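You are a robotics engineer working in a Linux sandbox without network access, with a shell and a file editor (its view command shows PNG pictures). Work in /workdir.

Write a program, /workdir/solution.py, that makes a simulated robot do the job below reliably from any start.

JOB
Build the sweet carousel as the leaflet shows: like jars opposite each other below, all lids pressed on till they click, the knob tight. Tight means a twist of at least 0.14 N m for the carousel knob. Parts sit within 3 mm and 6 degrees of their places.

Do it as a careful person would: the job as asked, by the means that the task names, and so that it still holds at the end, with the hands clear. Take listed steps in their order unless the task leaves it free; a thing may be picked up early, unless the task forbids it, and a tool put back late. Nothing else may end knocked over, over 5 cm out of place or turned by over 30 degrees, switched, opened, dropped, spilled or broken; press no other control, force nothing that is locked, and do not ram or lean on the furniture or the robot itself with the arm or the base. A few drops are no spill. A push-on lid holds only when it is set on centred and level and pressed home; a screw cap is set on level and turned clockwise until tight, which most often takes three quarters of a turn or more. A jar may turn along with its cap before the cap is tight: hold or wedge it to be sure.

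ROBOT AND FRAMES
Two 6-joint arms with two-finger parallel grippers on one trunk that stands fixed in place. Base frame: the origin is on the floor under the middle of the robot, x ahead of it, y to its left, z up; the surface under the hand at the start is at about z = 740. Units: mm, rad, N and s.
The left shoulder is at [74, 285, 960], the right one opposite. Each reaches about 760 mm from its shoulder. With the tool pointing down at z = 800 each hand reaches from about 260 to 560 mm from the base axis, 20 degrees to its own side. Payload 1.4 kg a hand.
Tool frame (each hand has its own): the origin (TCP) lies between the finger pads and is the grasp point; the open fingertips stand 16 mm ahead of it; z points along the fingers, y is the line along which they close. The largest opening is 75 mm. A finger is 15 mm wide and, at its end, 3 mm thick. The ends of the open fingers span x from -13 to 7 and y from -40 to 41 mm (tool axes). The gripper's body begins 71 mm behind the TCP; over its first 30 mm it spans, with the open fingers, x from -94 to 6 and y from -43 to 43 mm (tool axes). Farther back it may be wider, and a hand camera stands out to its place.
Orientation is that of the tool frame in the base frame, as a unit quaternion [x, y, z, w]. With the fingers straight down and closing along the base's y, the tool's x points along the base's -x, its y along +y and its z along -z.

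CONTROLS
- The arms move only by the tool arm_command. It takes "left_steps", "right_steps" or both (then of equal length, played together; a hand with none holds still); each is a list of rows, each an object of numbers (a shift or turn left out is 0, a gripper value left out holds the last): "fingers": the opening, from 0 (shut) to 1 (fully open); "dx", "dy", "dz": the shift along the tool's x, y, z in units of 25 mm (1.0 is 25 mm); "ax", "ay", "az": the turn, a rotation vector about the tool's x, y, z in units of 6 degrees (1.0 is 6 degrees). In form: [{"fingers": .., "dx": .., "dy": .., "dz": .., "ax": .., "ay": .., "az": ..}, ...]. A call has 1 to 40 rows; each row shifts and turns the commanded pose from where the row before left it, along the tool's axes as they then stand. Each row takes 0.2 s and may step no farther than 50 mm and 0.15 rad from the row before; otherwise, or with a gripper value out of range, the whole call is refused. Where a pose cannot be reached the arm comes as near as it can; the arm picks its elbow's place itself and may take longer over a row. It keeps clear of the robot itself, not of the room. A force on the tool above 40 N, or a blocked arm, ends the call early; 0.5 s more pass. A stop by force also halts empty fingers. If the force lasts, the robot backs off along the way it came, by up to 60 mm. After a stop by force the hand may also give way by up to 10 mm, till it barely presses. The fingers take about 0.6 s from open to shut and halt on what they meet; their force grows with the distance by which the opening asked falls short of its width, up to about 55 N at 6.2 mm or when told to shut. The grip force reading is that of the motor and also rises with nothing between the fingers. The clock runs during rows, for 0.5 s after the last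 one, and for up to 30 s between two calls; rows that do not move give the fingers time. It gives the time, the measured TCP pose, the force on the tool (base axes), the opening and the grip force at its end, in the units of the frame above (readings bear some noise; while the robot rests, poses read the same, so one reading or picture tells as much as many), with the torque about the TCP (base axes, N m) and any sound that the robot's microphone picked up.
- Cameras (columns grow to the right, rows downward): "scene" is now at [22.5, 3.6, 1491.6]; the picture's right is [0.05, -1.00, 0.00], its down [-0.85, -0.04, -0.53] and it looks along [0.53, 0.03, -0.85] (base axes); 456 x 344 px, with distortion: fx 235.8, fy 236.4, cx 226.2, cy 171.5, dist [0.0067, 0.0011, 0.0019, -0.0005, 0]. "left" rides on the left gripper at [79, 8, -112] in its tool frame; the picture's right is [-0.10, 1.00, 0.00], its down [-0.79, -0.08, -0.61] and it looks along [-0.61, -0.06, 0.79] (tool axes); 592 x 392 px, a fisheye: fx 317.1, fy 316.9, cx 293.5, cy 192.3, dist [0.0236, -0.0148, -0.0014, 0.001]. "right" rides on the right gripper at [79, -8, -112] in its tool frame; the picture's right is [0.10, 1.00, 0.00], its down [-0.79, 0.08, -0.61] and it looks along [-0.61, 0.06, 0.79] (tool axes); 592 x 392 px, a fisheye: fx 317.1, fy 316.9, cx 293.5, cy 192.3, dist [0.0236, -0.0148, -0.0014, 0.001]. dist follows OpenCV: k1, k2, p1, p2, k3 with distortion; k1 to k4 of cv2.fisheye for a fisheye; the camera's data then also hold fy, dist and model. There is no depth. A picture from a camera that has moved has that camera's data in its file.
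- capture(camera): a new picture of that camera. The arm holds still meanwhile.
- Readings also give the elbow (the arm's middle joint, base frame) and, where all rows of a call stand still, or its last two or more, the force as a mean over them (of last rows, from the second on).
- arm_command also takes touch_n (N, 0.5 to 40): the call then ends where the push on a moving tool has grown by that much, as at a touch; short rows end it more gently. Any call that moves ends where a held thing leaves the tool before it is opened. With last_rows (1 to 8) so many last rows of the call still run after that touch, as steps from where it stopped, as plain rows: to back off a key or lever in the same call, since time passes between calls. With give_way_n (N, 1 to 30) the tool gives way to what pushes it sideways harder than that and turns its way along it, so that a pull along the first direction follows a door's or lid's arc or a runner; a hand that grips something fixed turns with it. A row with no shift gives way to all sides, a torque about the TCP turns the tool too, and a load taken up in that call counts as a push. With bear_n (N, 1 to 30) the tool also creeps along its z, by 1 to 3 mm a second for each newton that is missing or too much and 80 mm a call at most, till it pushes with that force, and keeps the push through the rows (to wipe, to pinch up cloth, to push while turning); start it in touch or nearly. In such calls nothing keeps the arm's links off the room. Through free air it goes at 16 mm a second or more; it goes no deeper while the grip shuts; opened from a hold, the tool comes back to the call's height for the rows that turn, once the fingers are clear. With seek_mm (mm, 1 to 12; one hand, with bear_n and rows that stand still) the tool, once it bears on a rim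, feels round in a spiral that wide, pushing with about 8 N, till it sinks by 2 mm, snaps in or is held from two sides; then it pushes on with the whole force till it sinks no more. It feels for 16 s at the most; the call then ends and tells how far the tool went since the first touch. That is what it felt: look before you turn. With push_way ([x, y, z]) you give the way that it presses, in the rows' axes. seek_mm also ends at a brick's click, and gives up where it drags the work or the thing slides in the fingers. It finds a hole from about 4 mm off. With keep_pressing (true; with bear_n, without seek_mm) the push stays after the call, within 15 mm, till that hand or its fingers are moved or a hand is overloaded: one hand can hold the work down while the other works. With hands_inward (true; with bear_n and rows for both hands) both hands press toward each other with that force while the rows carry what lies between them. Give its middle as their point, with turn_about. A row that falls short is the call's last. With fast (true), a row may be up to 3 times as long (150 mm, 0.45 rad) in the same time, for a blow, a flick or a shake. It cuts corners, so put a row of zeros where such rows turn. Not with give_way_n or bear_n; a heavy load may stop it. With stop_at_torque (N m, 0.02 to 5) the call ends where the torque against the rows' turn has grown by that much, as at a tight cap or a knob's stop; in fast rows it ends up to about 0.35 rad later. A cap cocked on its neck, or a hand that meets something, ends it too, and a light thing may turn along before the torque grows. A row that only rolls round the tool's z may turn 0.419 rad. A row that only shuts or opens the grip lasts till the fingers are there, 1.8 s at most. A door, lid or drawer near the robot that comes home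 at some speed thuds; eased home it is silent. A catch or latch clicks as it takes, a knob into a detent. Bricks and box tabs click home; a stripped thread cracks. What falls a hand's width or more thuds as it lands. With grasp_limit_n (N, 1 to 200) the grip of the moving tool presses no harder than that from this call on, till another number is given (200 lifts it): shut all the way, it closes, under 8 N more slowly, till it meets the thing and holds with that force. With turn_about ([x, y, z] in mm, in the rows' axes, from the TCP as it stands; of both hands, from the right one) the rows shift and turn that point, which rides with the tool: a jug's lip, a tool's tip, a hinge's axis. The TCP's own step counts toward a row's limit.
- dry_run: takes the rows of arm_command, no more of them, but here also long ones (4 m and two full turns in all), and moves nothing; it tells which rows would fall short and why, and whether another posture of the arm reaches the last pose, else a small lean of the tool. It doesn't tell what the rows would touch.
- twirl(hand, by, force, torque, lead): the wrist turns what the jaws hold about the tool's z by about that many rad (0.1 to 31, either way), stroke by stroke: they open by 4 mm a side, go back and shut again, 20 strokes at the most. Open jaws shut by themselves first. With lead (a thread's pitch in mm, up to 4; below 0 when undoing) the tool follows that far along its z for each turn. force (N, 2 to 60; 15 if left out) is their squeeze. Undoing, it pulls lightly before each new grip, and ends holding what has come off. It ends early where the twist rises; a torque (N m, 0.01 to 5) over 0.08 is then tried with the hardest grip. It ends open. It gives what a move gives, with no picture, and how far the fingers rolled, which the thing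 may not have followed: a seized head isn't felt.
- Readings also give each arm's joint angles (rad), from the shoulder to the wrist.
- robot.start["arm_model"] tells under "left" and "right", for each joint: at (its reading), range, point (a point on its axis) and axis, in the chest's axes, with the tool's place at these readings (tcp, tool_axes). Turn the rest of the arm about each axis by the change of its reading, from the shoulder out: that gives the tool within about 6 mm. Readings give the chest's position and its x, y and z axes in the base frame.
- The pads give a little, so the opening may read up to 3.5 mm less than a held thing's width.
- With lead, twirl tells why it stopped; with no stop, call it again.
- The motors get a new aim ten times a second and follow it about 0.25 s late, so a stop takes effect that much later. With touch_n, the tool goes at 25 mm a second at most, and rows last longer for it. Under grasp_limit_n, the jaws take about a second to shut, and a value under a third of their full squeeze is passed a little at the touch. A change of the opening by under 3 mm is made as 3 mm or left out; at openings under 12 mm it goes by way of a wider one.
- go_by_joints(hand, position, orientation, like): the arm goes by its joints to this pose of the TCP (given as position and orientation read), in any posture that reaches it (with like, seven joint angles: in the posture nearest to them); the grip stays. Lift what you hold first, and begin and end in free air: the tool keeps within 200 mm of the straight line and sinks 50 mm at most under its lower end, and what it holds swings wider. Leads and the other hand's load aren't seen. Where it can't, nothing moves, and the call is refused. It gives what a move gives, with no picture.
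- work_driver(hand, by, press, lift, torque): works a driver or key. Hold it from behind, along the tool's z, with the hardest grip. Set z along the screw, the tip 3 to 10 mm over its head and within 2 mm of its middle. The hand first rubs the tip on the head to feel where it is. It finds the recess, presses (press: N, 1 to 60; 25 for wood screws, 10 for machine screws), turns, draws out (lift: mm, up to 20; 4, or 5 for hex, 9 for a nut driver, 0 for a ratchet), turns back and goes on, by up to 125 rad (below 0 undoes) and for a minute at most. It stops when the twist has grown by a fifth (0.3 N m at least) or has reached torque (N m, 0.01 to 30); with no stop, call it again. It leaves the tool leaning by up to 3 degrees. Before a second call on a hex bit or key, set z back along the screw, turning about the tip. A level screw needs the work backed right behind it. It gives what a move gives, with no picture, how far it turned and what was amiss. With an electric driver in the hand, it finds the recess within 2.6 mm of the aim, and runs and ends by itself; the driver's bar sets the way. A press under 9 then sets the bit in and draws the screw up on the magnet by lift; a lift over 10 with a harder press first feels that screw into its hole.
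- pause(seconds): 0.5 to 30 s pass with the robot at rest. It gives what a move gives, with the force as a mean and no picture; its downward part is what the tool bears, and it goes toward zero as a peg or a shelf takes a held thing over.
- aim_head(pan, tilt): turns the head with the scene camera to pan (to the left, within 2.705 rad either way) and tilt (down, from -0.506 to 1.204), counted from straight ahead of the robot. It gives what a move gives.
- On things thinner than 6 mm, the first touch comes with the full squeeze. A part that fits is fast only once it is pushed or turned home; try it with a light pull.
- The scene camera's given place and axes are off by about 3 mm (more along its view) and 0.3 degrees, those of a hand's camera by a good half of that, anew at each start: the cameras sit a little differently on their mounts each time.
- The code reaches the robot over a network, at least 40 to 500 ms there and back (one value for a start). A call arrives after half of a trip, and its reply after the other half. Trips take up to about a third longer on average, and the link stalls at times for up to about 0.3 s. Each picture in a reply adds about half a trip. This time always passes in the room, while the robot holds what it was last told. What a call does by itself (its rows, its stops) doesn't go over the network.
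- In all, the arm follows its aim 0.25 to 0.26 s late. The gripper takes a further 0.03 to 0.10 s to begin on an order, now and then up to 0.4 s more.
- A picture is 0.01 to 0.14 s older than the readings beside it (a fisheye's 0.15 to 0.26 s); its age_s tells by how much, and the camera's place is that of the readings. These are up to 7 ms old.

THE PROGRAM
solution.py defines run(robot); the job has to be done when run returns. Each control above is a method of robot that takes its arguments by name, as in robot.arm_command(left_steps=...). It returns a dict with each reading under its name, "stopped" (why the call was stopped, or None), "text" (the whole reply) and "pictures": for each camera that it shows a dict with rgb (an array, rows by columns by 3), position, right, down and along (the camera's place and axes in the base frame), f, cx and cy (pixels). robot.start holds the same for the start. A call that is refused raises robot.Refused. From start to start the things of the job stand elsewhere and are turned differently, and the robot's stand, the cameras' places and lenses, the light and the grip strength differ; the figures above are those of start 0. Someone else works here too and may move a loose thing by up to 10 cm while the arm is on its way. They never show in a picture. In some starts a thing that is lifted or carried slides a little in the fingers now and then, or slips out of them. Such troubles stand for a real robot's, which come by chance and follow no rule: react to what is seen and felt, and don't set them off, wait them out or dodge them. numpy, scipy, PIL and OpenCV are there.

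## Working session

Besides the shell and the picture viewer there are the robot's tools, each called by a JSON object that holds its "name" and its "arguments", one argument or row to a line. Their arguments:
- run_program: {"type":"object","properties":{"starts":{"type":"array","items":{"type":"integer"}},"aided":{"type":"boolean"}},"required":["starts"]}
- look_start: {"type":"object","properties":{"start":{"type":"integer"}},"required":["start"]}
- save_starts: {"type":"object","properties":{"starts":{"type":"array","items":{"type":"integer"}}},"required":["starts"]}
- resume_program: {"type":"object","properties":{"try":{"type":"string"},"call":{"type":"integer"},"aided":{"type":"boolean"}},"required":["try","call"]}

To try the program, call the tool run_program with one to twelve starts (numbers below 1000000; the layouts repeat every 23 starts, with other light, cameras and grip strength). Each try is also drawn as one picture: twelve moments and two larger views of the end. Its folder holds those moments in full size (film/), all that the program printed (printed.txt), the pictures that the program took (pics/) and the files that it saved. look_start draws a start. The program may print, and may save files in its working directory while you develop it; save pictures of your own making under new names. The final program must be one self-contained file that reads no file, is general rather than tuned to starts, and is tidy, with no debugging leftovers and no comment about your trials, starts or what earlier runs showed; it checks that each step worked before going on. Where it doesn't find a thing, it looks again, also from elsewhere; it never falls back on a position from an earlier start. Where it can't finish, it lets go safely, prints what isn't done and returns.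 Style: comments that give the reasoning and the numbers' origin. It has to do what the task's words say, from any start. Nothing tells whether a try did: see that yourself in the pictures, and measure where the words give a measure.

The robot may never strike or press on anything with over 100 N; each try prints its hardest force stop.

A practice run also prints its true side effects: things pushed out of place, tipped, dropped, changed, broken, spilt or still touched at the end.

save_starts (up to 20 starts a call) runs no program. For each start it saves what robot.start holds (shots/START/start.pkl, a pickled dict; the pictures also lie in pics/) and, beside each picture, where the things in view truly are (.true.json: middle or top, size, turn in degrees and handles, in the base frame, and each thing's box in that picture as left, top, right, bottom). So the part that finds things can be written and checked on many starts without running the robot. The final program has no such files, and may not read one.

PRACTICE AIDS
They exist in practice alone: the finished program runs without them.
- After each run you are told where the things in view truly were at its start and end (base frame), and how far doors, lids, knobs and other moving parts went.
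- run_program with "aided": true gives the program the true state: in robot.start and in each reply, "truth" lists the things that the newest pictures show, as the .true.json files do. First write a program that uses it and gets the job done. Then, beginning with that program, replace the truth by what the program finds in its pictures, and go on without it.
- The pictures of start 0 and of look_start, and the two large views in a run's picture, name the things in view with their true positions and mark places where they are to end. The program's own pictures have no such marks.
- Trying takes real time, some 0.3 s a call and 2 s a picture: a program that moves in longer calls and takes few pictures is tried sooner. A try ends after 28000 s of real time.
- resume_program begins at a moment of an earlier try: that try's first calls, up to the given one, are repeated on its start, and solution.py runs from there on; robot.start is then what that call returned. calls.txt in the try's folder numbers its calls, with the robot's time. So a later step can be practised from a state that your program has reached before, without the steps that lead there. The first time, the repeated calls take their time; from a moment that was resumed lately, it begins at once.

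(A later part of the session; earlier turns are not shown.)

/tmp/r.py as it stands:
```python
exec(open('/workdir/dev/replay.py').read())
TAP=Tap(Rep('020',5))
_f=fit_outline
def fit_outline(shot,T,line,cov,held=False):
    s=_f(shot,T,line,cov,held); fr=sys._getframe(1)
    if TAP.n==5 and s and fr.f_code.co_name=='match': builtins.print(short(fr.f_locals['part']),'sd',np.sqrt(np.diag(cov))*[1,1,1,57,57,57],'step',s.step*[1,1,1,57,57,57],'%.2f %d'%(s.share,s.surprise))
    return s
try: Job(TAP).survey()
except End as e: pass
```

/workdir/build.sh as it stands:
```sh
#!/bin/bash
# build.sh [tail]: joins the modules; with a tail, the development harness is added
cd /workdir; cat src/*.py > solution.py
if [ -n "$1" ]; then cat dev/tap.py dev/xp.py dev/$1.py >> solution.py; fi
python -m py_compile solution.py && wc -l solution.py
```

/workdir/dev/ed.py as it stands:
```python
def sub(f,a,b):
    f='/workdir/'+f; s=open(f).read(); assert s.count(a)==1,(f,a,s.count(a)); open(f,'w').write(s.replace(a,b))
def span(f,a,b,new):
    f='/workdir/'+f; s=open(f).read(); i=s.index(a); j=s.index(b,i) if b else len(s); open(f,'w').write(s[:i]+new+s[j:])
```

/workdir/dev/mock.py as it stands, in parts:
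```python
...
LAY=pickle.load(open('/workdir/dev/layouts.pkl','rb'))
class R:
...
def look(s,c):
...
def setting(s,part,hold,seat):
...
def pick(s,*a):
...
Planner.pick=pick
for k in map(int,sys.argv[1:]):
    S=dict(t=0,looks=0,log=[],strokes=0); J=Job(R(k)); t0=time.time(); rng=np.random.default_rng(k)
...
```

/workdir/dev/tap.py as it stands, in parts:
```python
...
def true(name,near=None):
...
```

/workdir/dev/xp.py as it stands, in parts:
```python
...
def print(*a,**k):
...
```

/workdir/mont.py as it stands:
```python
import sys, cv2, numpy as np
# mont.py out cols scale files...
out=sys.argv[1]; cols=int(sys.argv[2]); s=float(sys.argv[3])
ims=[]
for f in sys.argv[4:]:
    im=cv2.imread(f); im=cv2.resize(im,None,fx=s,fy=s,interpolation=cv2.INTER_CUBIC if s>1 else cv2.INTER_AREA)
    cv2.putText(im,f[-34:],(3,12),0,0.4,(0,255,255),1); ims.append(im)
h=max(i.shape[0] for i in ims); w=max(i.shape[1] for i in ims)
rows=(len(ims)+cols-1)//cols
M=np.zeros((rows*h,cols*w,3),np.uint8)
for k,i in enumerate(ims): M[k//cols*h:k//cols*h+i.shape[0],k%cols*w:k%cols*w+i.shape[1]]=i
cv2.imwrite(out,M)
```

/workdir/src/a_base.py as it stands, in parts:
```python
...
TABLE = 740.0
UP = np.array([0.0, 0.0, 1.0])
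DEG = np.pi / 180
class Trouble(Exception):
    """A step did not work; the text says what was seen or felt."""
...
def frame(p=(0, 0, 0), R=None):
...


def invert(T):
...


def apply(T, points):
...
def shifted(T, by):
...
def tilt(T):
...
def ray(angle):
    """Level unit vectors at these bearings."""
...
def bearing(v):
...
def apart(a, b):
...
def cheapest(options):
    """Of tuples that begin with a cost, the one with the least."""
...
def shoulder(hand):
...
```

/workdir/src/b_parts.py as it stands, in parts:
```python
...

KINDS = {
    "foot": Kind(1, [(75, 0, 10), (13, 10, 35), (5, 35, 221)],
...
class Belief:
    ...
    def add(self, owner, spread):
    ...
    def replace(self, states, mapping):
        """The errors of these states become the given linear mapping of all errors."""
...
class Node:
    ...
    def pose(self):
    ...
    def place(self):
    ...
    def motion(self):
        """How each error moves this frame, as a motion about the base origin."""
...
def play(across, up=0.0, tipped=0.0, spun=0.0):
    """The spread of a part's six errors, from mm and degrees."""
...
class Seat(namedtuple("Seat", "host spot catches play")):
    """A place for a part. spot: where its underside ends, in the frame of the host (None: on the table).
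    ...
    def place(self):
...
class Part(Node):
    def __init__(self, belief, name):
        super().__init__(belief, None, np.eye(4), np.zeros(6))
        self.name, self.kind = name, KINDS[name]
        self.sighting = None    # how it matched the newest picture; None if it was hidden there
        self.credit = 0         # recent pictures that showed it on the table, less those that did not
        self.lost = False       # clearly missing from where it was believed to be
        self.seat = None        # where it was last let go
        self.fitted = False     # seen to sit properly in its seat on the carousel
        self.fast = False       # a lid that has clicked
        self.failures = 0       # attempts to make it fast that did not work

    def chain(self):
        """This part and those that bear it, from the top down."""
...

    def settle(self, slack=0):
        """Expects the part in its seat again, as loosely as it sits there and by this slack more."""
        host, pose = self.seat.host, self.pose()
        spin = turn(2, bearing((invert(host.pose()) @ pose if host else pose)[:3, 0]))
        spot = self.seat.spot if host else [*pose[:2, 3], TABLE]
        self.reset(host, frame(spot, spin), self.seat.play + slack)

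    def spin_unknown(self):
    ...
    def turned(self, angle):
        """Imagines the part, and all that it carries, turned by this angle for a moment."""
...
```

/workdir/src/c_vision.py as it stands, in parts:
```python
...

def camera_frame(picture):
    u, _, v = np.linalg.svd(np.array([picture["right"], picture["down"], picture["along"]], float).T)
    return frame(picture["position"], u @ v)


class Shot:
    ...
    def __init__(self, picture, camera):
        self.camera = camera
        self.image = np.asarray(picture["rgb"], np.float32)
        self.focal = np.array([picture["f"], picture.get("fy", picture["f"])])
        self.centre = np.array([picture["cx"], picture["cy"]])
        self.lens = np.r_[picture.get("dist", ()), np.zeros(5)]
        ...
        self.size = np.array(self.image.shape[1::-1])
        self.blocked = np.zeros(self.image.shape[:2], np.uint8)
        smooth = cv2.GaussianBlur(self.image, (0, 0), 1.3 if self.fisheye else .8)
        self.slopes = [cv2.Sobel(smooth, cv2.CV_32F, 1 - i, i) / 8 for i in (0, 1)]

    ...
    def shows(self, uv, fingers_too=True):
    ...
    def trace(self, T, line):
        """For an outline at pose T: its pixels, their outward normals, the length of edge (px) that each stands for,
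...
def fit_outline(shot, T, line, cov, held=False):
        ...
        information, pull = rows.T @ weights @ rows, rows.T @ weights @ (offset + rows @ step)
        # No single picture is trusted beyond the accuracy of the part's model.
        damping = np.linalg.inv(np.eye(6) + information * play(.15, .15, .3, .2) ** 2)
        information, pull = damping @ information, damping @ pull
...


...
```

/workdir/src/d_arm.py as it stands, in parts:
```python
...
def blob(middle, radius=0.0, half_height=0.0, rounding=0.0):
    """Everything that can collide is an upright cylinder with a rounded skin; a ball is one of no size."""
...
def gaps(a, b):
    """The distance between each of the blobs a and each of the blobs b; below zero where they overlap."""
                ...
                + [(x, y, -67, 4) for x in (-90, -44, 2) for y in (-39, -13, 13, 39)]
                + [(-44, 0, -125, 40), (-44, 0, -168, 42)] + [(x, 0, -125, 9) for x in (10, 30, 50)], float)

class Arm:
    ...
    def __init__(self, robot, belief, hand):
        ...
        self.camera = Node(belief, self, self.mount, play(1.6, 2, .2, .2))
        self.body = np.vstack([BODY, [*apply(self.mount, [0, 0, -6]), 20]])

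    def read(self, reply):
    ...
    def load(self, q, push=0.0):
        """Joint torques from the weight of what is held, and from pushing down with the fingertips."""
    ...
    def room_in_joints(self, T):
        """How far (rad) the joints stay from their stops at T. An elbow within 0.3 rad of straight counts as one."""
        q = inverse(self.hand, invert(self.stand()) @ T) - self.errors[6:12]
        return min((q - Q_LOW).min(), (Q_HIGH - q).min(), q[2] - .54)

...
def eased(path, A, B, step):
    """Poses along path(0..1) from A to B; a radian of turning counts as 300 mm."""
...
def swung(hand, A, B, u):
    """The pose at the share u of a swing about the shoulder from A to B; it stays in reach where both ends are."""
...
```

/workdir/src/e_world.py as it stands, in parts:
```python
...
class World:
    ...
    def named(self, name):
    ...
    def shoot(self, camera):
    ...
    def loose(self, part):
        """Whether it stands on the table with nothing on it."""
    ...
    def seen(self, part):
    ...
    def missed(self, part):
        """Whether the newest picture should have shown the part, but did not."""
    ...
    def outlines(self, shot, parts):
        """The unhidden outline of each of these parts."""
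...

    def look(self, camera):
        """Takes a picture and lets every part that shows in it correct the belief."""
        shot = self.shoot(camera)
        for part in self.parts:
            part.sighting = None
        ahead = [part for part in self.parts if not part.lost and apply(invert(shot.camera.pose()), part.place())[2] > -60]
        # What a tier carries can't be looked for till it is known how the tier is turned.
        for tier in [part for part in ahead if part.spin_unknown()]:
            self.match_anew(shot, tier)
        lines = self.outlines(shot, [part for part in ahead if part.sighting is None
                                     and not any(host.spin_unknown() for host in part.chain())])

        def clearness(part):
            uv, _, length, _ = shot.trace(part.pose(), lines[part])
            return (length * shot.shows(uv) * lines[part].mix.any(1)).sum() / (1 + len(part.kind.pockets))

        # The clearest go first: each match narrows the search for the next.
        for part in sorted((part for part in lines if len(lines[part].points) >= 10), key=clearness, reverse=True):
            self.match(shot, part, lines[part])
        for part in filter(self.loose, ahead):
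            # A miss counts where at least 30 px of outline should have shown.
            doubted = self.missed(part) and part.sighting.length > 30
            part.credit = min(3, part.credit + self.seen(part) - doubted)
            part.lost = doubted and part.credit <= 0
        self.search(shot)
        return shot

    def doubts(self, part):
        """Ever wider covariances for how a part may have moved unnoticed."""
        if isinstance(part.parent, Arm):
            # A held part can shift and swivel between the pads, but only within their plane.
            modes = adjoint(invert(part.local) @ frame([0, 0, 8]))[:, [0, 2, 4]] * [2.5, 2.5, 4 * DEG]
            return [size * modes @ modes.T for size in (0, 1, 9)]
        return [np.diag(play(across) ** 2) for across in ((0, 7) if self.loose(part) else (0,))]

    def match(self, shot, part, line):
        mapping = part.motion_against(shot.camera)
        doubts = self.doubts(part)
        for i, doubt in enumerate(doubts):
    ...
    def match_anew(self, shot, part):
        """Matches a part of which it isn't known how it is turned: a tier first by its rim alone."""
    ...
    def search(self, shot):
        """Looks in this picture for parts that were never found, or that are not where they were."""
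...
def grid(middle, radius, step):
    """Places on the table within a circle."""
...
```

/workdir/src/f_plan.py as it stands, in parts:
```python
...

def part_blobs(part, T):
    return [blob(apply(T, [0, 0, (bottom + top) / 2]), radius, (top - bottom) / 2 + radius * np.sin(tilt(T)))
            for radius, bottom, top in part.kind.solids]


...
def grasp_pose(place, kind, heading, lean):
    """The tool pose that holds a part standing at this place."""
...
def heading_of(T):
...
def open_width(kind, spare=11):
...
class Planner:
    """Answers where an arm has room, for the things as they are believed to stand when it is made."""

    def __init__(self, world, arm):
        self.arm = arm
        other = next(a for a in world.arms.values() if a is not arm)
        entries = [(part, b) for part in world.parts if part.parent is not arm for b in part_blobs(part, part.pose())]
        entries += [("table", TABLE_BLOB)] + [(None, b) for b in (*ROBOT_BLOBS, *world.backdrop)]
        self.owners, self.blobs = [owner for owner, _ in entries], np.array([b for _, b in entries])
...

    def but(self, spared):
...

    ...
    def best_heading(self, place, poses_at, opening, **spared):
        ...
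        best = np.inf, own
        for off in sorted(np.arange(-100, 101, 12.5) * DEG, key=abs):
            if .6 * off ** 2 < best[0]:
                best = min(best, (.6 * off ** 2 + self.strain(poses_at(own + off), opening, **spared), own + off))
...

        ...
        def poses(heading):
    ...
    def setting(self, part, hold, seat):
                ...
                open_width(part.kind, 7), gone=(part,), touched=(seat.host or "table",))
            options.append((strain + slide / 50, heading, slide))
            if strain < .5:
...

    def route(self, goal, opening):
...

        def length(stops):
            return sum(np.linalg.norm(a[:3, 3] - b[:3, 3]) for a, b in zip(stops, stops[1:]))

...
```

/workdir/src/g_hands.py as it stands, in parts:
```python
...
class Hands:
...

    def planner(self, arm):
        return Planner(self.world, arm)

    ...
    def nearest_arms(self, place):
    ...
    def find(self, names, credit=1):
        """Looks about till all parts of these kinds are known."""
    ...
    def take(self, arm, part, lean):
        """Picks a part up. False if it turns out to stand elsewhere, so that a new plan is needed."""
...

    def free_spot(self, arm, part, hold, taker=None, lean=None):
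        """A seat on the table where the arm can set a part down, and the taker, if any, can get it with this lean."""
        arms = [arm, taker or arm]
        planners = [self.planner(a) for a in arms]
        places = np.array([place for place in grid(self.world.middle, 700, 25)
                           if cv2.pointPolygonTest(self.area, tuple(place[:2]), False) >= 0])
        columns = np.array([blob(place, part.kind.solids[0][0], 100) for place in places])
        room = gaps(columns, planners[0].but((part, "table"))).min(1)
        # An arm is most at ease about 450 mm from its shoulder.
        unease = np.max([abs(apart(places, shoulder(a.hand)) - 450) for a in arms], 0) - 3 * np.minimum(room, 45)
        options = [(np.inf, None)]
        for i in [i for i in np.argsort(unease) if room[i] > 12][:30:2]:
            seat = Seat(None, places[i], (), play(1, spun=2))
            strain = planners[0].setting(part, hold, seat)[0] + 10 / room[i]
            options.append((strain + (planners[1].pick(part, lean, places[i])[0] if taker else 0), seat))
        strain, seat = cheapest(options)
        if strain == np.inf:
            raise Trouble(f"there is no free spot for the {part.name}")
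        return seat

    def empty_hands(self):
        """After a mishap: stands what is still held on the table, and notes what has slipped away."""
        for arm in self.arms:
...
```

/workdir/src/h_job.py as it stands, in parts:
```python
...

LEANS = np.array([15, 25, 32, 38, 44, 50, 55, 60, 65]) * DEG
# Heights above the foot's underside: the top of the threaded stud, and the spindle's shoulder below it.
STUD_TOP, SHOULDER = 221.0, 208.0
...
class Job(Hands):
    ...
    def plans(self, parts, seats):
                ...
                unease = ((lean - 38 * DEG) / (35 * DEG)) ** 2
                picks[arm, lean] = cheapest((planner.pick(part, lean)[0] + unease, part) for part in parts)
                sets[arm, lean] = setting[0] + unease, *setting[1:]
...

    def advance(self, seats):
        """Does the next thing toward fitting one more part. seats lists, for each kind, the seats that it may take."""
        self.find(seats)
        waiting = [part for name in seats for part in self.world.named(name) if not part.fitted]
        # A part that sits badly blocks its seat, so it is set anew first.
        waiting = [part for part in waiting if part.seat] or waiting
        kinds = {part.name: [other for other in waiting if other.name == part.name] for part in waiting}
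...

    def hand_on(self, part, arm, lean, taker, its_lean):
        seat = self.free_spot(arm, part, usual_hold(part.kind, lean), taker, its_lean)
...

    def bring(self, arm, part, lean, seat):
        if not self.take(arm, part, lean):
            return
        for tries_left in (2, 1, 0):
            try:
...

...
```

```bash
cd /workdir; cat > /tmp/e1.py <<'EOF'
from ed import *
# rough first pass
sub('src/c_vision.py','''        self.blocked = np.zeros(self.image.shape[:2], np.uint8)
''','''        self.blocked = np.zeros(self.image.shape[:2], np.uint8)
        self.accuracy = MODEL_ACCURACY
''')
sub('src/c_vision.py','''def camera_frame(picture):''','''# No single picture of a part is trusted beyond the accuracy of the part's model.
MODEL_ACCURACY = play(.15, .15, .3, .2)


def camera_frame(picture):''')
sub('src/c_vision.py','''        # No single picture is trusted beyond the accuracy of the part's model.
        damping = np.linalg.inv(np.eye(6) + information * play(.15, .15, .3, .2) ** 2)''','''        damping = np.linalg.inv(np.eye(6) + information * shot.accuracy ** 2)''')
span('src/e_world.py','''    def look(self, camera):''','''    def doubts(''','''    def look(self, camera):
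        """Takes a picture and lets every part that shows in it correct the belief."""
        shot = self.shoot(camera)
        tipping = shot.camera.motion()[3:5]
        if np.trace(tipping @ self.belief.cov @ tipping.T) > DEG ** 2:
            # While the camera's own pose is vague, one wrong edge would mislead. A first pass trusts each part little.
            shot.accuracy = 12 * MODEL_ACCURACY
            self.match_all(shot)
            shot.accuracy = MODEL_ACCURACY
        self.match_all(shot)
        for part in self.parts:
            if self.loose(part) and not part.lost:
                # A miss counts where at least 30 px of outline should have shown.
                doubted = self.missed(part) and part.sighting.length > 30
                part.credit = min(3, part.credit + self.seen(part) - doubted)
                part.lost = doubted and part.credit <= 0
        self.search(shot)
        return shot

    def match_all(self, shot):
        for part in self.parts:
            part.sighting = None
        ahead = [part for part in self.parts if not part.lost and apply(invert(shot.camera.pose()), part.place())[2] > -60]
        # What a tier carries can't be looked for till it is known how the tier is turned.
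        for tier in [part for part in ahead if part.spin_unknown()]:
            self.match_anew(shot, tier)
        lines = self.outlines(shot, [part for part in ahead if part.sighting is None
                                     and not any(host.spin_unknown() for host in part.chain())])

        def clearness(part):
            uv, _, length, _ = shot.trace(part.pose(), lines[part])
            return (length * shot.shows(uv) * lines[part].mix.any(1)).sum() / (1 + len(part.kind.pockets))

        # The clearest go first: each match narrows the search for the next.
        for part in sorted((part for part in lines if len(lines[part].points) >= 10), key=clearness, reverse=True):
            self.match(shot, part, lines[part])

''')
# arm model
sub('src/d_arm.py','''[(-44, 0, -125, 40), (-44, 0, -168, 42)]''','''[(-44, 0, -125, 36), (-44, 0, -168, 40), (-110, 0, -168, 38)]''')
sub('src/d_arm.py','''[*apply(self.mount, [0, 0, -6]), 20]''','''[*apply(self.mount, [0, 0, -6]), 17]''')
sub('src/d_arm.py','''An elbow within 0.3 rad of straight counts as one.''','''An elbow within 0.2 rad of straight counts as one.''')
sub('src/d_arm.py','''q[2] - .54)''','''q[2] - .45)''')
sub('src/h_job.py','''[15, 25, 32, 38, 44, 50, 55, 60, 65]''','''[15, 25, 32, 38, 44, 50, 53, 56, 60, 64]''')
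sub('src/f_plan.py','''strain + slide / 50''','''strain + slide / 30''')
# the future carousel
sub('src/f_plan.py','''    """Answers where an arm has room, for the things as they are believed to stand when it is made."""

    def __init__(self, world, arm):
        self.arm = arm
        other = next(a for a in world.arms.values() if a is not arm)
        entries = [(part, b) for part in world.parts if part.parent is not arm for b in part_blobs(part, part.pose())]
''','''    """Answers where an arm has room, for the things as they are believed to stand when it is made, or as they will
    stand by the time that the leaflet calls for the kind named until."""

    def __init__(self, world, arm, until="washer"):
        self.arm = arm
        other = next(a for a in world.arms.values() if a is not arm)
        built = list(KINDS)[1:list(KINDS).index(until)]
        entries = [(part, b) for part in world.parts if part.parent is not arm and not (part.name in built and world.loose(part))
                   for b in part_blobs(part, part.pose())]
        entries += [(None, blob(foot.place() + (bottom + top) / 2 * UP, radius, (top - bottom) / 2))
                    for name, (radius, bottom, top) in LADEN_TIERS.items() if name in built for foot in world.named("foot")]
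''')
sub('src/f_plan.py','''

def part_blobs(''','''# The room that each tier takes up with its jars: radius, bottom and top above the table.
LADEN_TIERS = {"large tier": (98, 43, 122), "small tier": (82, 148, 215)}


def part_blobs(''')
sub('src/g_hands.py','''    def planner(self, arm):
        return Planner(self.world, arm)''','''    def planner(self, arm, *until):
        return Planner(self.world, arm, *until)''')
span('src/g_hands.py','''    def free_spot(''','''    def empty_hands(''','''    def free_spot(self, arm, part, hold, taker=None, lean=None):
        """A seat on the table where the arm can set a part down, and the taker, if any, can get it with this lean
        when its turn comes."""
        arms = [arm, taker or arm]
        now, later = self.planner(arm), self.planner(arms[1], part.name)
        places = np.array([place for place in grid(self.world.middle, 700, 25)
                           if cv2.pointPolygonTest(self.area, tuple(place[:2]), False) >= 0])
        columns = np.array([blob(place, part.kind.solids[0][0], 100) for place in places])
        room = np.min([gaps(columns, planner.but((part, "table"))).min(1) for planner in (now, later)], 0)
        # An arm is most at ease about 450 mm from its shoulder.
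        unease = np.max([abs(apart(places, shoulder(a.hand)) - 450) for a in arms], 0) - 4 * np.minimum(room, 45)
        options = [(np.inf, None)]
        for i in [i for i in np.argsort(unease) if room[i] > 12][:60:2]:
            seat = Seat(None, places[i], (), play(1, spun=2))
            strain = now.setting(part, hold, seat)[0] + 10 / room[i]
            options.append((strain + (later.pick(part, lean, places[i])[0] if taker else 0), seat))
        strain, seat = cheapest(options)
        if strain == np.inf:
            raise Trouble(f"there is no free spot for the {part.name}")
        return seat

''')
sub('src/h_job.py','''        self.find(seats)
        waiting =''','''        self.find(seats)
        if self.make_room(seats):
            return
        waiting =''')
sub('src/h_job.py','''    def hand_on(self''','''    def make_room(self, due):
        """Moves a part that is wanted later, if the growing carousel would hem it in. True if there was one."""
        for part in self.world.parts:
            if part.name in ("foot", *due) or part.lost or part.moves > 1 or not self.world.loose(part):
                continue
            arms = self.nearest_arms(part.place())
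            later = [self.planner(arm, part.name) for arm in arms]
            if any(planner.pick(part, lean)[0] < HEMMED_IN for planner in later for lean in LEANS[2:]):
                continue
            cost, arm, lean = cheapest((planner.pick(part, lean)[0], planner.arm, lean)
                                       for planner in map(self.planner, arms) for lean in LEANS[1:])
            if cost + 1 < min(planner.pick(part, lean)[0] for planner in later for lean in LEANS[1:]):
                part.moves += 1
                self.hand_on(part, arm, lean, self.nearest_arms(self.world.named("foot")[0].place())[0], 38 * DEG)
                return True
        return False

    def hand_on(self''')
sub('src/h_job.py','''# Heights above the foot''','''HEMMED_IN = 2.5         # the strain of a pick with about 5 mm to spare
# Heights above the foot''')
sub('src/b_parts.py','''        self.failures = 0 ''','''        self.moves = 0          # how often it was moved out of the carousel's way
        self.failures = 0 ''')
sub('src/b_parts.py','''KINDS = {''','''# In the order of the leaflet.
KINDS = {''')
EOF
PYTHONPATH=dev python /tmp/e1.py; python /tmp/r.py 2>&1 | cut -c1-120 | tail -22
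export OMP_NUM_THREADS=1; (python dev/mock.py 2 4 5 11 6 > /tmp/m1.txt 2>&1 &  python dev/mock.py 14 16 19 20 15 > /tmp/m2.txt 2>&1; wait); cat /tmp/m1.txt /tmp/m2.txt
```

```text
kk0 sd [7.2 7.2 1.7 0.3 0.6 0.3] step [-1.   0.5 -0.2 -0.  -0.1 -0. ] 0.39 0
mj0 sd [2.2 2.4 1.8 0.3 0.6 0.3] step [-0.3 -0.3  0.4 -0.  -0.1 -0. ] 0.95 0
wl2 sd [1.5 1.6 1.3 0.3 0.5 0.3] step [-0.3  0.  -0.2 -0.   0.1 -0. ] 0.79 0
gj1 sd [1.5 2.  1.2 0.3 0.5 0.3] step [-0.   0.1 -0.  -0.  -0.  -0. ] 0.55 0
ff0 sd [1.3 1.2 1.7 0.3 0.5 0.3] step [ 0.1 -1.5 -2.1 -0.2  0.5 -0. ] 0.92 3
st0 sd [1.3 1.  1.3 0.2 0.3 0.7] step [ 2.3 -0.7 -5.7 -0.5 -0.6  0.5] 0.98 21
st0 sd [7.1 7.1 1.3 0.2 0.3 0.7] step [ 2.3 -0.7 -5.6 -0.5 -0.6  0.5] 0.98 20
ww0 sd [0.9 1.  0.5 0.1 0.2 0.3] step [-0.3 -0.1 -0.   0.  -0.   0. ] 0.75 0
wl0 sd [0.9 1.1 0.8 0.1 0.2 0.3] step [ 0.4  0.5 -0.3  0.  -0.  -0. ] 0.77 0
lt0 sd [1.3 1.3 0.6 0.2 0.1 0.6] step [-0.1 -1.  -0.6 -0.1  0.  -0.1] 0.99 1
wl1 sd [1.  1.1 0.7 0.1 0.1 0.2] step [-0.9  0.7 -0.3  0.   0.  -0. ] 0.81 1
bl1 sd [1.  1.  0.4 0.1 0.1 0.2] step [ 0.2  0.2  0.  -0.   0.  -0. ] 0.93 0
mj2 sd [2.  2.  0.3 0.1 0.1 0.2] step [ 0.1  0.2 -0.   0.  -0.   0. ] 0.86 0
wl3 sd [1.2 1.6 0.9 0.1 0.1 0.2] step [-0.4  0.3 -0.3  0.   0.   0. ] 0.70 0
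bl2 sd [1.  1.3 0.6 0.1 0.1 0.2] step [-0.8  0.5 -0.1  0.  -0.  -0. ] 0.94 0
wl2 sd [1.1 1.1 0.6 0.1 0.1 0.2] step [-0.3 -0.2 -0.   0.   0.  -0. ] 0.77 0
mj1 sd [1.4 1.8 0.7 0.1 0.1 0.2] step [ 0.8  0.4 -0.   0.   0.   0. ] 1.00 0
mj0 sd [1.5 1.9 0.7 0.1 0.1 0.2] step [-0.  -0.3  0.1 -0.  -0.  -0. ] 0.94 0
kk0 sd [1.5 1.5 0.4 0.1 0.1 0.2] step [-2.3  0.4 -0.  -0.  -0.  -0. ] 0.94 2
lj1 sd [1.3 1.7 0.5 0.1 0.1 0.2] step [-0.8 -0.3 -0.1  0.   0.  -0. ] 0.86 0
gj1 sd [1.1 1.5 0.4 0.1 0.1 0.2] step [-0.3 -0.4  0.  -0.  -0.   0. ] 1.00 0
bl0 sd [1.9 1.5 0.6 0.1 0.1 0.2] step [ 0.8 -1.1  0.1  0.  -0.  -0. ] 0.94 0
2 t1193 l127 s22 cpu48 wlR32> wL50 (3.3,80) ltL56 gjR38 ljL38 ljR38 T-78 gjR38 gap2 wlL38 PL25/30N wlR38 PR25/26N wlL44 wlR38 T78 PL25/30N T78 PL25/30N sL50 stR38 kR53 mjL38 mjR38 T-108 mjR32 blL38 PL25/29N blR38 PR20/31N T108 blL38 PL25/29N
4 t1151 l127 s22 cpu36 gjL53> wR50 (3.2,80) ltL56 gjR38 ljL44 ljR44 T78 gjL44 wlL38 PL25/26N wlL44 wlR38 PR20/27N T78 PL25/27N wlL44 T73 PL25/27N sL50 stR44 kL38 mjR38 mjL44 T-108 mjR38 blL38 PL20/31N blR38 PR25/25N T-108 blR38 PR25/25N
Trying again, as no arm can bring the lemon jar to its place.
Trying again, as no arm can bring the lemon jar to its place.
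Trying again, as no arm can bring the lemon jar to its place.
   lemon jar [760. 120.] left 723 near grape jar [634. 161.] 32:-0.21/-17 38:-0.21/-32 44:-0.21/-28 50:-0.21/-25 53:-0.21/-27 56:-0.21/-25 60:0.11/-28 64:0.31/-28
5 t288 l37 s0 cpu15 wL50 (3.2,80) ltL56 ljR38 T-78 gjR38 T78 T78 gjR38 FAIL no arm can bring the lemon jar to its place
11 t1077 l133 s22 cpu46 sL32> mjL25> wL50 (3.3,80) ltL56 gjL38 ljL44 T-78 ljL38 T-78 gjL44 wlL38 PL25/30N wlL44 PL25/29N T78 wlL38 gap1 PL25/29N T78 wlL38 PL25/29N sL50 stL38 kL38 mjL38 mjL38 T-108 mjL50 blL38 PL25/29N blL44 T-108 blL38 [1.5] PL25/29N T-108 T-63 PL25/29N
6 t1210 l129 s26 cpu30 wL50 (3.3,80) ltL56 ljR44 gjR44 T78 gjR44 T78 T67 ljR38 wlL38 PL25/23N wlR44 T-78 PL25/23N wlR38 T-78 PL25/23N wlR44 T-78 PL25/23N sL53 stL44 kL44 mjR44 mjL44 T-76 mjR50 blL38 PL30/22N blR53 T108 blL44 PL30/22N T108 PL35/19N
Trying again, as the left arm has no free way.
Trying again, as the left arm has no free way.
Trying again, as the left arm has no free way.
14 t923 l96 s22 cpu39 kR60> [2.2] wR50 (3.2,80) ltL56 ljR38 gjR44 T78 gjR38 T78 ljR38 wlL38 PL25/25N wlR38 PR25/25N wlL44 T-78 wlR44 PR20/28N T-78 T-70 PR25/26N sL53 stR38 kR38 mjR38 mjL44 mjL44 mjL44 mjL44 FAIL the left arm has no free way
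16 t1150 l129 s22 cpu37 mjL56> wL50 (3.2,80) ltL56 ljL38 gjR44 gjL50 T78 ljL44 wlR38 wlL32 PL25/28N wlL44 T-78 PL25/28N wlR44 T-78 PL25/27N T-78 PL25/27N sL50 stL38 kL38 mjL38 mjR50 T-108 mjR50 blL38 PL25/27N blR50 T108 blL38 PL25/27N T108 PL25/27N
19 t1209 l131 s22 cpu39 sL32> wL50 (3.2,80) ltL56 gjR38 ljL38 T-78 ljR38 T-78 gjR44 wlL38 PL25/28N wlR38 wlL44 T-78 PL25/28N wlR44 T-78 PL25/27N T-78 PL25/27N sL50 stL38 kL38 mjR44 mjL38 T-108 mjR44 blL38 PL25/27N blR50 T108 blL38 PL20/32N T108 T63 PL25/27N
20 t1196 l130 s22 cpu36 blL56> [9.4] (8.9,0) wR50 (3.3,80) ltL56 ljR44 gjR44 T-78 gjR44 T-78 ljR44 wlR38 PL25/26N wlL44 PL20/29N wlR44 T-78 PL25/26N wlR44 T-78 T-63 PL25/27N sL53 stL38 kL38 mjR38 mjL38 T-104 mjR38 blR38 blL44 PL20/31N T-108 PL20/31N blR38 T-76 PL20/31N
15 t1145 l130 s22 cpu32 wL50 (3.2,80) ltL56 gjL38 ljR44 T-78 gjR50 T78 ljL44 wlL38 PL25/24N wlR44 wlL44 T-78 PL25/24N wlR53 [2.0] T-78 PL25/24N T-78 PL25/24N sL53 stL44 kL38 Jtravel-0.04 mjL38 T108 mjL38 T108 T70 mjR50 blL44 blL44 T-76 PL25/25N T-100 blL50 PL25/25N T-108 PL25/25N
```

```bash
cd /workdir; python - <<'EOF'
import pickle,numpy as np
L=pickle.load(open('dev/layouts.pkl','rb'))
for k in (5,14,20): print(k,[(n,np.round(c).astype(int).tolist()) for n,c in L[k]])
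for k in sorted(L):
    f=[c for n,c in L[k] if n=='foot'][0]
    d=[(min(np.hypot(c[0]-60,c[1]-s) for s in (300,-300)),n) for n,c in L[k]]
    print(k,np.round(f),'foot d %.0f %.0f'%(np.hypot(f[0]-60,f[1]-300),np.hypot(f[0]-60,f[1]+300)),[(int(a),b) for a,b in sorted(d)[::-1][:3]],int(min(d)[0]))
EOF
ls shots/5/pics; python mont.py v/a.png 2 2 shots/5/pics/000_scene.png shots/14/pics/000_scene.png
```

```text
5 [('foot', [577, 131]), ('washer', [541, 268]), ('large tier', [500, 548]), ('lemon jar', [760, 120]), ('grape jar', [651, -133]), ('lemon jar', [508, -308]), ('grape jar', [648, -284]), ('small tier', [415, 325]), ('mint jar', [567, -2]), ('mint jar', [407, -258]), ('mint jar', [526, -198]), ('sleeve', [610, -70]), ('white lid', [429, -133]), ('white lid', [331, -61]), ('white lid', [328, 25]), ('white lid', [404, 35]), ('blue lid', [383, 204]), ('blue lid', [412, -50]), ('blue lid', [487, 3]), ('washer', [669, -77]), ('knob', [405, 129]), ('sleeve', [480, 186])]
14 [('foot', [493, -15]), ('washer', [436, -307]), ('large tier', [515, 402]), ('lemon jar', [616, -121]), ('grape jar', [615, -223]), ('lemon jar', [606, -429]), ('grape jar', [550, -339]), ('small tier', [404, 170]), ('mint jar', [495, -175]), ('mint jar', [510, -256]), ('mint jar', [376, -472]), ('sleeve', [614, 67]), ('white lid', [354, -4]), ('white lid', [381, -191]), ('white lid', [502, -463]), ('white lid', [300, -178]), ('blue lid', [378, -82]), ('blue lid', [297, -290]), ('blue lid', [367, -277]), ('white lid', [384, -528]), ('lemon jar', [671, -126])]
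20 [('foot', [524, 93]), ('washer', [399, 57]), ('large tier', [555, 431]), ('lemon jar', [622, -36]), ('grape jar', [641, -137]), ('lemon jar', [612, -218]), ('grape jar', [470, -42]), ('small tier', [425, 268]), ('mint jar', [382, 125]), ('mint jar', [562, -311]), ('mint jar', [445, -326]), ('sleeve', [603, 207]), ('white lid', [450, -204]), ('white lid', [365, -106]), ('white lid', [535, -176]), ('white lid', [516, -387]), ('blue lid', [747, 112]), ('blue lid', [398, -5]), ('blue lid', [374, -241]), ('knob', [345, -1]), ('sleeve', [246, -243])]
0 [530.  -7.] foot d 561 554 [(574, 'grape jar'), (553, 'foot'), (539, 'lemon jar')] 238
1 [455.   7.] foot d 492 500 [(491, 'foot'), (458, 'grape jar'), (452, 'grape jar')] 165
2 [398.  98.] foot d 394 522 [(665, 'white lid'), (517, 'lemon jar'), (464, 'washer')] 175
3 [510.  93.] foot d 495 597 [(656, 'sleeve'), (558, 'grape jar'), (541, 'lemon jar')] 292
4 [493.  33.] foot d 509 546 [(648, 'white lid'), (626, 'grape jar'), (612, 'sleeve')] 217
5 [577. 131.] foot d 544 673 [(722, 'lemon jar'), (648, 'washer'), (614, 'grape jar')] 337
6 [609.  93.] foot d 587 675 [(604, 'grape jar'), (602, 'grape jar'), (601, 'lemon jar')] 348
7 [502. 162.] foot d 463 639 [(559, 'white lid'), (527, 'lemon jar'), (495, 'mint jar')] 216
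8 [496.  92.] foot d 483 586 [(647, 'lemon jar'), (544, 'lemon jar'), (525, 'grape jar')] 254
9 [553. 153.] foot d 514 670 [(611, 'lemon jar'), (583, 'grape jar'), (579, 'blue lid')] 253
10 [470.  50.] foot d 480 539 [(657, 'mint jar'), (540, 'lemon jar'), (510, 'mint jar')] 203
11 [403. 474.] foot d 385 847 [(681, 'mint jar'), (670, 'blue lid'), (648, 'lemon jar')] 163
12 [547. 164.] foot d 506 673 [(640, 'sleeve'), (634, 'washer'), (618, 'lemon jar')] 299
13 [495. 209.] foot d 444 670 [(697, 'white lid'), (551, 'white lid'), (551, 'lemon jar')] 214
14 [493. -15.] foot d 535 518 [(634, 'lemon jar'), (601, 'sleeve'), (584, 'lemon jar')] 237
15 [601. 144.] foot d 563 700 [(643, 'white lid'), (635, 'white lid'), (624, 'lemon jar')] 310
16 [522. 182.] foot d 477 668 [(648, 'mint jar'), (648, 'grape jar'), (595, 'grape jar')] 275
17 [536. 136.] foot d 503 646 [(665, 'white lid'), (604, 'grape jar'), (552, 'grape jar')] 275
18 [565.  -8.] foot d 592 583 [(609, 'white lid'), (593, 'lemon jar'), (583, 'foot')] 295
19 [521. 181.] foot d 476 666 [(651, 'lemon jar'), (602, 'lemon jar'), (590, 'grape jar')] 257
20 [524.  93.] foot d 508 608 [(712, 'blue lid'), (620, 'lemon jar'), (603, 'grape jar')] 194
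21 [507.  82.] foot d 497 588 [(628, 'white lid'), (536, 'lemon jar'), (500, 'mint jar')] 210
22 [463. 184.] foot d 419 630 [(559, 'lemon jar'), (538, 'mint jar'), (531, 'lemon jar')] 210
000_left.json
000_left.png
000_left.true.json
000_right.json
000_right.png
000_right.true.json
000_scene.json
000_scene.png
000_scene.true.json
```

View /workdir/v/a.png

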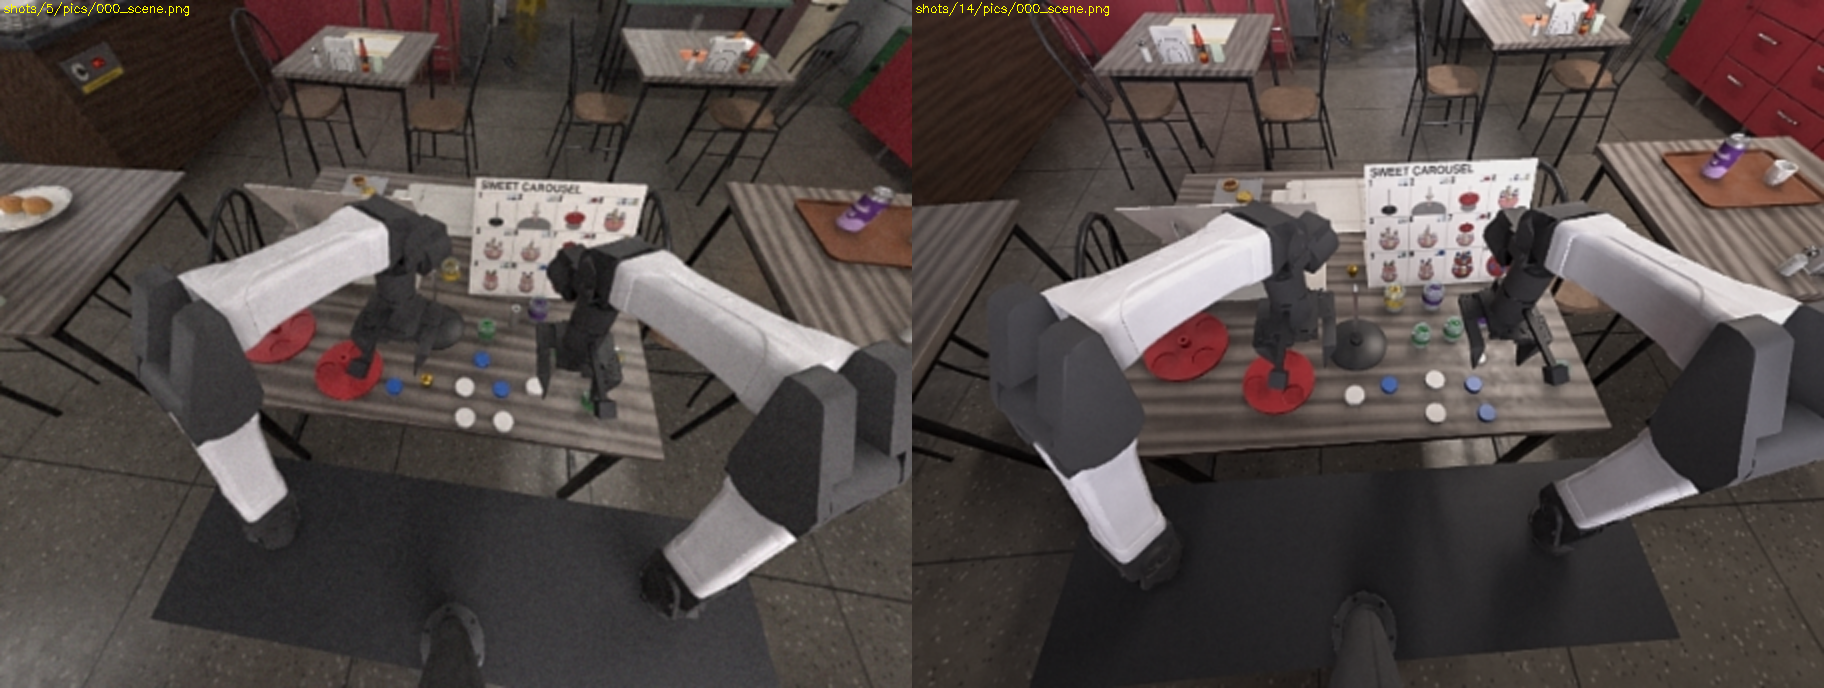

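```bash
cd /workdir; cat > /tmp/q.py <<'EOF'
import sys; sys.argv=['x']
exec(open('/workdir/dev/mock.py').read())
k=5; J=Job(R(k))
for a in J.arms: a.errors[:]=0; a.known=None
for n in KINDS:
    for c in [c for m,c in LAY[k] if m==n][:KINDS[n].count]: J.world.add(n).local=frame([*c,TABLE])
p=J.world.named('lemon jar')[0]; a=J.arms[0]; pl=J.planner(a); own=bearing(p.place()-shoulder('left'))
for l in (56,60,64,68,72,76):
    print(l,' '.join('%d:%.2f/%.0f'%(o,a.room_in_joints(T),pl.room(T,open_width(p.kind),touched=(p,'table'))) for o in range(-40,11,5) for T in [grasp_pose(p.place(),p.kind,own+o*DEG,l*DEG)]))
EOF
python /tmp/q.py; python -c "
import json;print([(t['name'],t['centre']) for t in json.load(open('/workdir/shots/5/pics/000_scene.true.json'))])" 2>&1 | cut -c1-900
```

```text
56 -40:-0.21/25 -35:-0.21/25 -30:-0.21/25 -25:-0.21/25 -20:-0.21/19 -15:-0.21/11 -10:-0.21/1 -5:-0.21/-8 0:-0.21/-17 5:-0.21/-27 10:-0.21/-36
60 -40:-0.21/14 -35:-0.21/14 -30:-0.21/14 -25:-0.21/14 -20:-0.21/14 -15:-0.09/8 -10:0.05/4 -5:0.11/-6 0:0.13/-15 5:0.11/-25 10:0.05/-34
64 -40:-0.21/7 -35:-0.21/7 -30:-0.21/7 -25:-0.21/7 -20:0.10/7 -15:0.21/3 -10:0.27/-3 -5:0.30/-3 0:0.31/-10 5:0.30/-19 10:0.27/-27
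68 -40:-0.21/7 -35:-0.21/7 -30:-0.12/7 -25:0.16/7 -20:0.28/7 -15:0.36/3 -10:0.41/-3 -5:0.43/-3 0:0.44/-4 5:0.43/-11 10:0.41/-18
72 -40:-0.21/-2 -35:-0.21/-2 -30:0.13/-2 -25:0.29/-2 -20:0.38/-2 -15:0.45/-2 -10:0.50/-12 -5:0.52/-12 0:0.53/-12 5:0.52/-12 10:0.50/-16
76 -40:-0.21/-13 -35:0.02/-13 -30:0.24/-13 -25:0.36/-13 -20:0.45/-13 -15:0.51/-13 -10:0.56/-14 -5:0.58/-21 0:0.59/-21 5:0.58/-21 10:0.56/-23
Traceback (most recent call last):
  File "<string>", line 2, in <module>
    import json;print([(t['name'],t['centre']) for t in json.load(open('/workdir/shots/5/pics/000_scene.true.json'))])
                        ~^^^^^^^^
TypeError: string indices must be integers, not 'str'
```

```bash
cd /workdir; cat > /tmp/e2.py <<'EOF'
from ed import *
sub('src/h_job.py','''53, 56, 60, 64]''','''53, 56, 60, 64, 68]''')
sub('src/f_plan.py','''        for off in sorted(np.arange(-100, 101, 12.5) * DEG, key=abs):
''','''        for off in np.outer([0, 7, 14, 22, 31, 41, 52, 65, 80, 100], [DEG, -DEG]).ravel()[1:]:
''')
EOF
PYTHONPATH=dev python /tmp/e2.py; cat > /tmp/q.py <<'EOF'
import sys,traceback
s=open('/workdir/dev/mock.py').read()
s=s.replace("for k in map(int","""_r=Planner.route
def route(s,goal,opening):
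    try: return _r(s,goal,opening)
    except Trouble:
        a=s.arm; cargo=a.held and (a.held,a.held.local)
        print([f.name for f in traceback.extract_stack()[-4:-1]],a.hand,a.held and a.held.name,[(T[:3,3].round(),round(heading_of(T)/DEG),round(180-tilt(T)/DEG),round(a.room_in_joints(T),2),round(s.room(T,opening,cargo=cargo))) for T in (a.pose(),goal)]); raise
Planner.route=route
for k in map(int""")
exec(s)
EOF
export OMP_NUM_THREADS=1; python /tmp/q.py 14 & python /tmp/q.py 5; wait
```

```text
5 t1189 l130 s22 cpu41 ljL68> [1.5] wL50 (3.2,80) ltL56 ljL38 gjR38 T-78 ljR38 T-78 gjR44 wlL38 PL25/25N wlR44 wlL44 T-78 PL25/25N wlR44 T-78 PL25/25N T-78 PL25/25N sL53 stL38 kL38 mjL44 mjR50 T-108 mjR50 blL38 PL25/25N blR50 T108 blL38 PL25/25N T108 PL25/25N
['bring', 'take', 'travel'] left None [(array([ 158.,  519., 1005.]), 66, 0, np.float64(0.12), 139), (array([ 489., -171.,  821.]), -34, 44, np.float64(0.42), 13)]
Trying again, as the left arm has no free way.
['bring', 'take', 'travel'] left None [(array([ 158.,  519., 1005.]), 66, 0, np.float64(0.12), 139), (array([ 489., -171.,  821.]), -34, 44, np.float64(0.42), 13)]
Trying again, as the left arm has no free way.
['bring', 'take', 'travel'] left None [(array([ 158.,  519., 1005.]), 66, 0, np.float64(0.12), 139), (array([ 489., -171.,  821.]), -34, 44, np.float64(0.42), 13)]
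Trying again, as the left arm has no free way.
['bring', 'take', 'travel'] left None [(array([ 158.,  519., 1005.]), 66, 0, np.float64(0.12), 139), (array([ 489., -171.,  821.]), -34, 44, np.float64(0.42), 13)]
14 t926 l96 s22 cpu49 kR60> wR50 (3.2,80) ltL56 ljR38 gjR44 T78 gjR38 T78 ljR38 wlL38 PL25/25N wlR38 PR25/25N wlL44 T-78 wlR44 PR20/28N T-78 T-70 PR25/26N sL53 stR38 kR38 mjR38 mjL44 mjL44 mjL44 mjL44 FAIL the left arm has no free way
```

```bash
cd /workdir; cat > /tmp/q.py <<'EOF'
import sys,traceback
s=open('/workdir/dev/mock.py').read()
s=s.replace("for k in map(int","""_r=Planner.route
def route(s,goal,opening):
    try: return _r(s,goal,opening)
    except Trouble:
        a=s.arm; hub=shoulder(a.hand); start=a.pose()
        def via(T, radius, height):
            out = min(radius, apart(T[:3, 3], hub)) * ray(bearing(T[:3, 3] - hub))
            return frame([*(hub + out)[:2], max(height, T[2, 3])], T[:3, :3])
        for r,h in itertools.product((900,420,340,270),(0,900,960,1060)):
            st=[start,via(goal,r,h),goal]; poses=[T for A,B in zip(st,st[1:]) for T in eased(lambda u: swung(a.hand, A, B, u), A, B, 60)]
            print(r,h,' '.join('%d/%d'%(100*a.room_in_joints(T),s.room(T,opening)) for T in poses[8::2]))
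        sys.exit()
Planner.route=route
for k in map(int""")
exec(s)
EOF
export OMP_NUM_THREADS=1; python /tmp/q.py 14
```

```text
900 0 66/165 92/146 87/114 82/49 120/-22 83/-16 41/13 41/13
900 900 54/188 75/172 95/141 98/59 120/-21 67/-5 15/29 38/8
900 960 45/207 62/196 79/154 94/84 100/0 45/33 -20/61 20/24 41/13
900 1060 29/239 40/230 52/192 62/139 62/72 -20/87 -20/131 -20/99 5/38 39/11
420 0 97/133 75/84 59/46 75/37 86/22 125/-21 58/6
420 900 91/150 84/80 76/59 93/37 108/6 107/-15 53/7
420 960 76/170 96/100 93/97 109/60 120/18 103/-11 53/7
420 1060 49/204 63/159 74/150 78/121 88/84 107/3 81/-6 48/9
340 0 73/85 58/51 49/21 46/10 64/40 113/-11 83/-6 41/13
340 900 89/120 75/80 66/41 63/27 73/41 106/3 102/-15 51/8
340 960 74/152 91/121 84/91 81/81 87/77 113/5 100/-12 51/8
340 1060 48/211 62/179 72/165 75/149 86/141 110/48 108/-7 67/-7 41/13
270 0 58/52 37/-2 24/-21 20/-31 33/-14 70/46 124/-21 76/-4 41/13
270 900 75/98 57/54 45/26 41/17 49/10 78/48 127/-16 75/-5 41/13
270 960 69/135 75/103 66/84 62/77 65/66 81/59 117/-5 94/-13 50/9
270 1060 44/198 55/186 62/161 65/149 75/147 100/125 118/25 107/-12 65/-3 41/13
```

```bash
cd /workdir; cat > /tmp/e3.py <<'EOF'
from ed import *
span('src/f_plan.py','''        def length(stops):''',None,'''        def astray(T):
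            return shifted(T, dice.normal(100 * UP - 50 * ray(heading_of(T)), 60))

        def length(stops):
            return sum(np.linalg.norm(a[:3, 3] - b[:3, 3]) for a, b in zip(stops, stops[1:]))

        ways, dice = [[start, goal]], np.random.default_rng(0)
        for radius, height in itertools.product((900, 420, 340, 270), (0, 900, 960, 1010, 1060)):
            a, b = via(start, radius, height), via(goal, radius, height)
            ways += [[start, a, goal], [start, b, goal], [start, a, b, goal]]
        ways.sort(key=length)
        # Where the carousel blocks all plain detours, random ones find a way round it.
        plain = len(ways)
        for _ in range(150):
            a, b = astray(start), astray(goal)
            ways += [[start, via(b, 340, 1010), b, goal], [start, a, via(a, 340, 1010), goal], [start, a, b, goal]]
        # Near either end the path need only be as free as that end is, and gain room as it leaves it.
        ends = [(T[:3, 3], room(T)) for T in (start, goal)]
        best = -22, None
        for i, stops in enumerate(ways):
            legs = [(a, b) for a, b in zip(stops, stops[1:]) if not np.allclose(a, b)] or [(start, goal)]
            poses = [T for a, b in legs for T in eased(lambda u: swung(arm.hand, a, b, u), a, b, 32)]
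            spare = np.inf
            for T in poses[::-4] + poses:
                wanted = min(30, *(gap - 2 + .15 * np.linalg.norm(T[:3, 3] - end) for end, gap in ends))
                spare = min(spare, room(T) - wanted)
                if spare <= best[0]:
                    break
            else:
                best = spare, poses
            if best[0] >= (0 if i < plain else -5):
                break
        if best[1] is None:
            raise Trouble(f"the {arm.hand} arm has no free way")
        return best[1]
''')
sub('src/h_job.py','''                picks[arm, lean] = cheapest((planner.pick(part, lean)[0] + unease, part) for part in parts)''',
'''                picks[arm, lean] = cheapest((planner.pick(part, lean)[0] + unease + part.grudge(arm, lean), part) for part in parts)''')
sub('src/h_job.py','''        if not self.take(arm, part, lean):
            return
''','''        part.attempts.append((arm, lean))
        if not self.take(arm, part, lean):
            return
''')
sub('src/b_parts.py','''        self.moves = 0 ''','''        self.attempts = []      # the arm and the lean of each attempt to bring it somewhere
        self.moves = 0 ''')
sub('src/b_parts.py','''    def settle(self''','''    def grudge(self, arm, lean):
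        """A cost for taking it as before, so that an attempt that did not work is varied."""
        return sum(.4 + .4 * (lean == earlier) for taker, earlier in self.attempts if taker is arm)

    def settle(self''')
EOF
PYTHONPATH=dev python /tmp/e3.py; export OMP_NUM_THREADS=1; python dev/mock.py 14 & python dev/mock.py 11; wait; echo 'def main(robot): whole(robot)' > dev/t8.py; ./build.sh t8
```

```text
14 t1154 l128 s22 cpu56 kR60> wR50 (3.2,80) ltL56 ljR38 gjR44 T78 gjR38 T78 ljR38 wlL38 PL25/25N wlR38 PR25/25N wlL44 T-78 wlR44 PR20/28N T-78 T-70 PR25/26N sL53 stR38 kR38 mjR38 mjL44 T-108 mjR38 blR38 PR20/31N blL44 PL25/25N T-108 blR38 PR20/31N
11 t1075 l132 s22 cpu59 sL32> mjL25> wL50 (3.3,80) ltL56 gjL38 ljL44 T-78 ljL38 T-78 gjL44 wlL38 PL25/30N wlL44 PL25/29N T78 wlL38 gap1 PL25/29N T78 wlL38 PL25/29N sL50 stL32 kL38 mjL38 T99 mjL50 T108 mjL38 blL38 PL25/29N T-108 blL44 PL25/29N T-108 blL32 [1.5] PL25/29N
2051 solution.py
```

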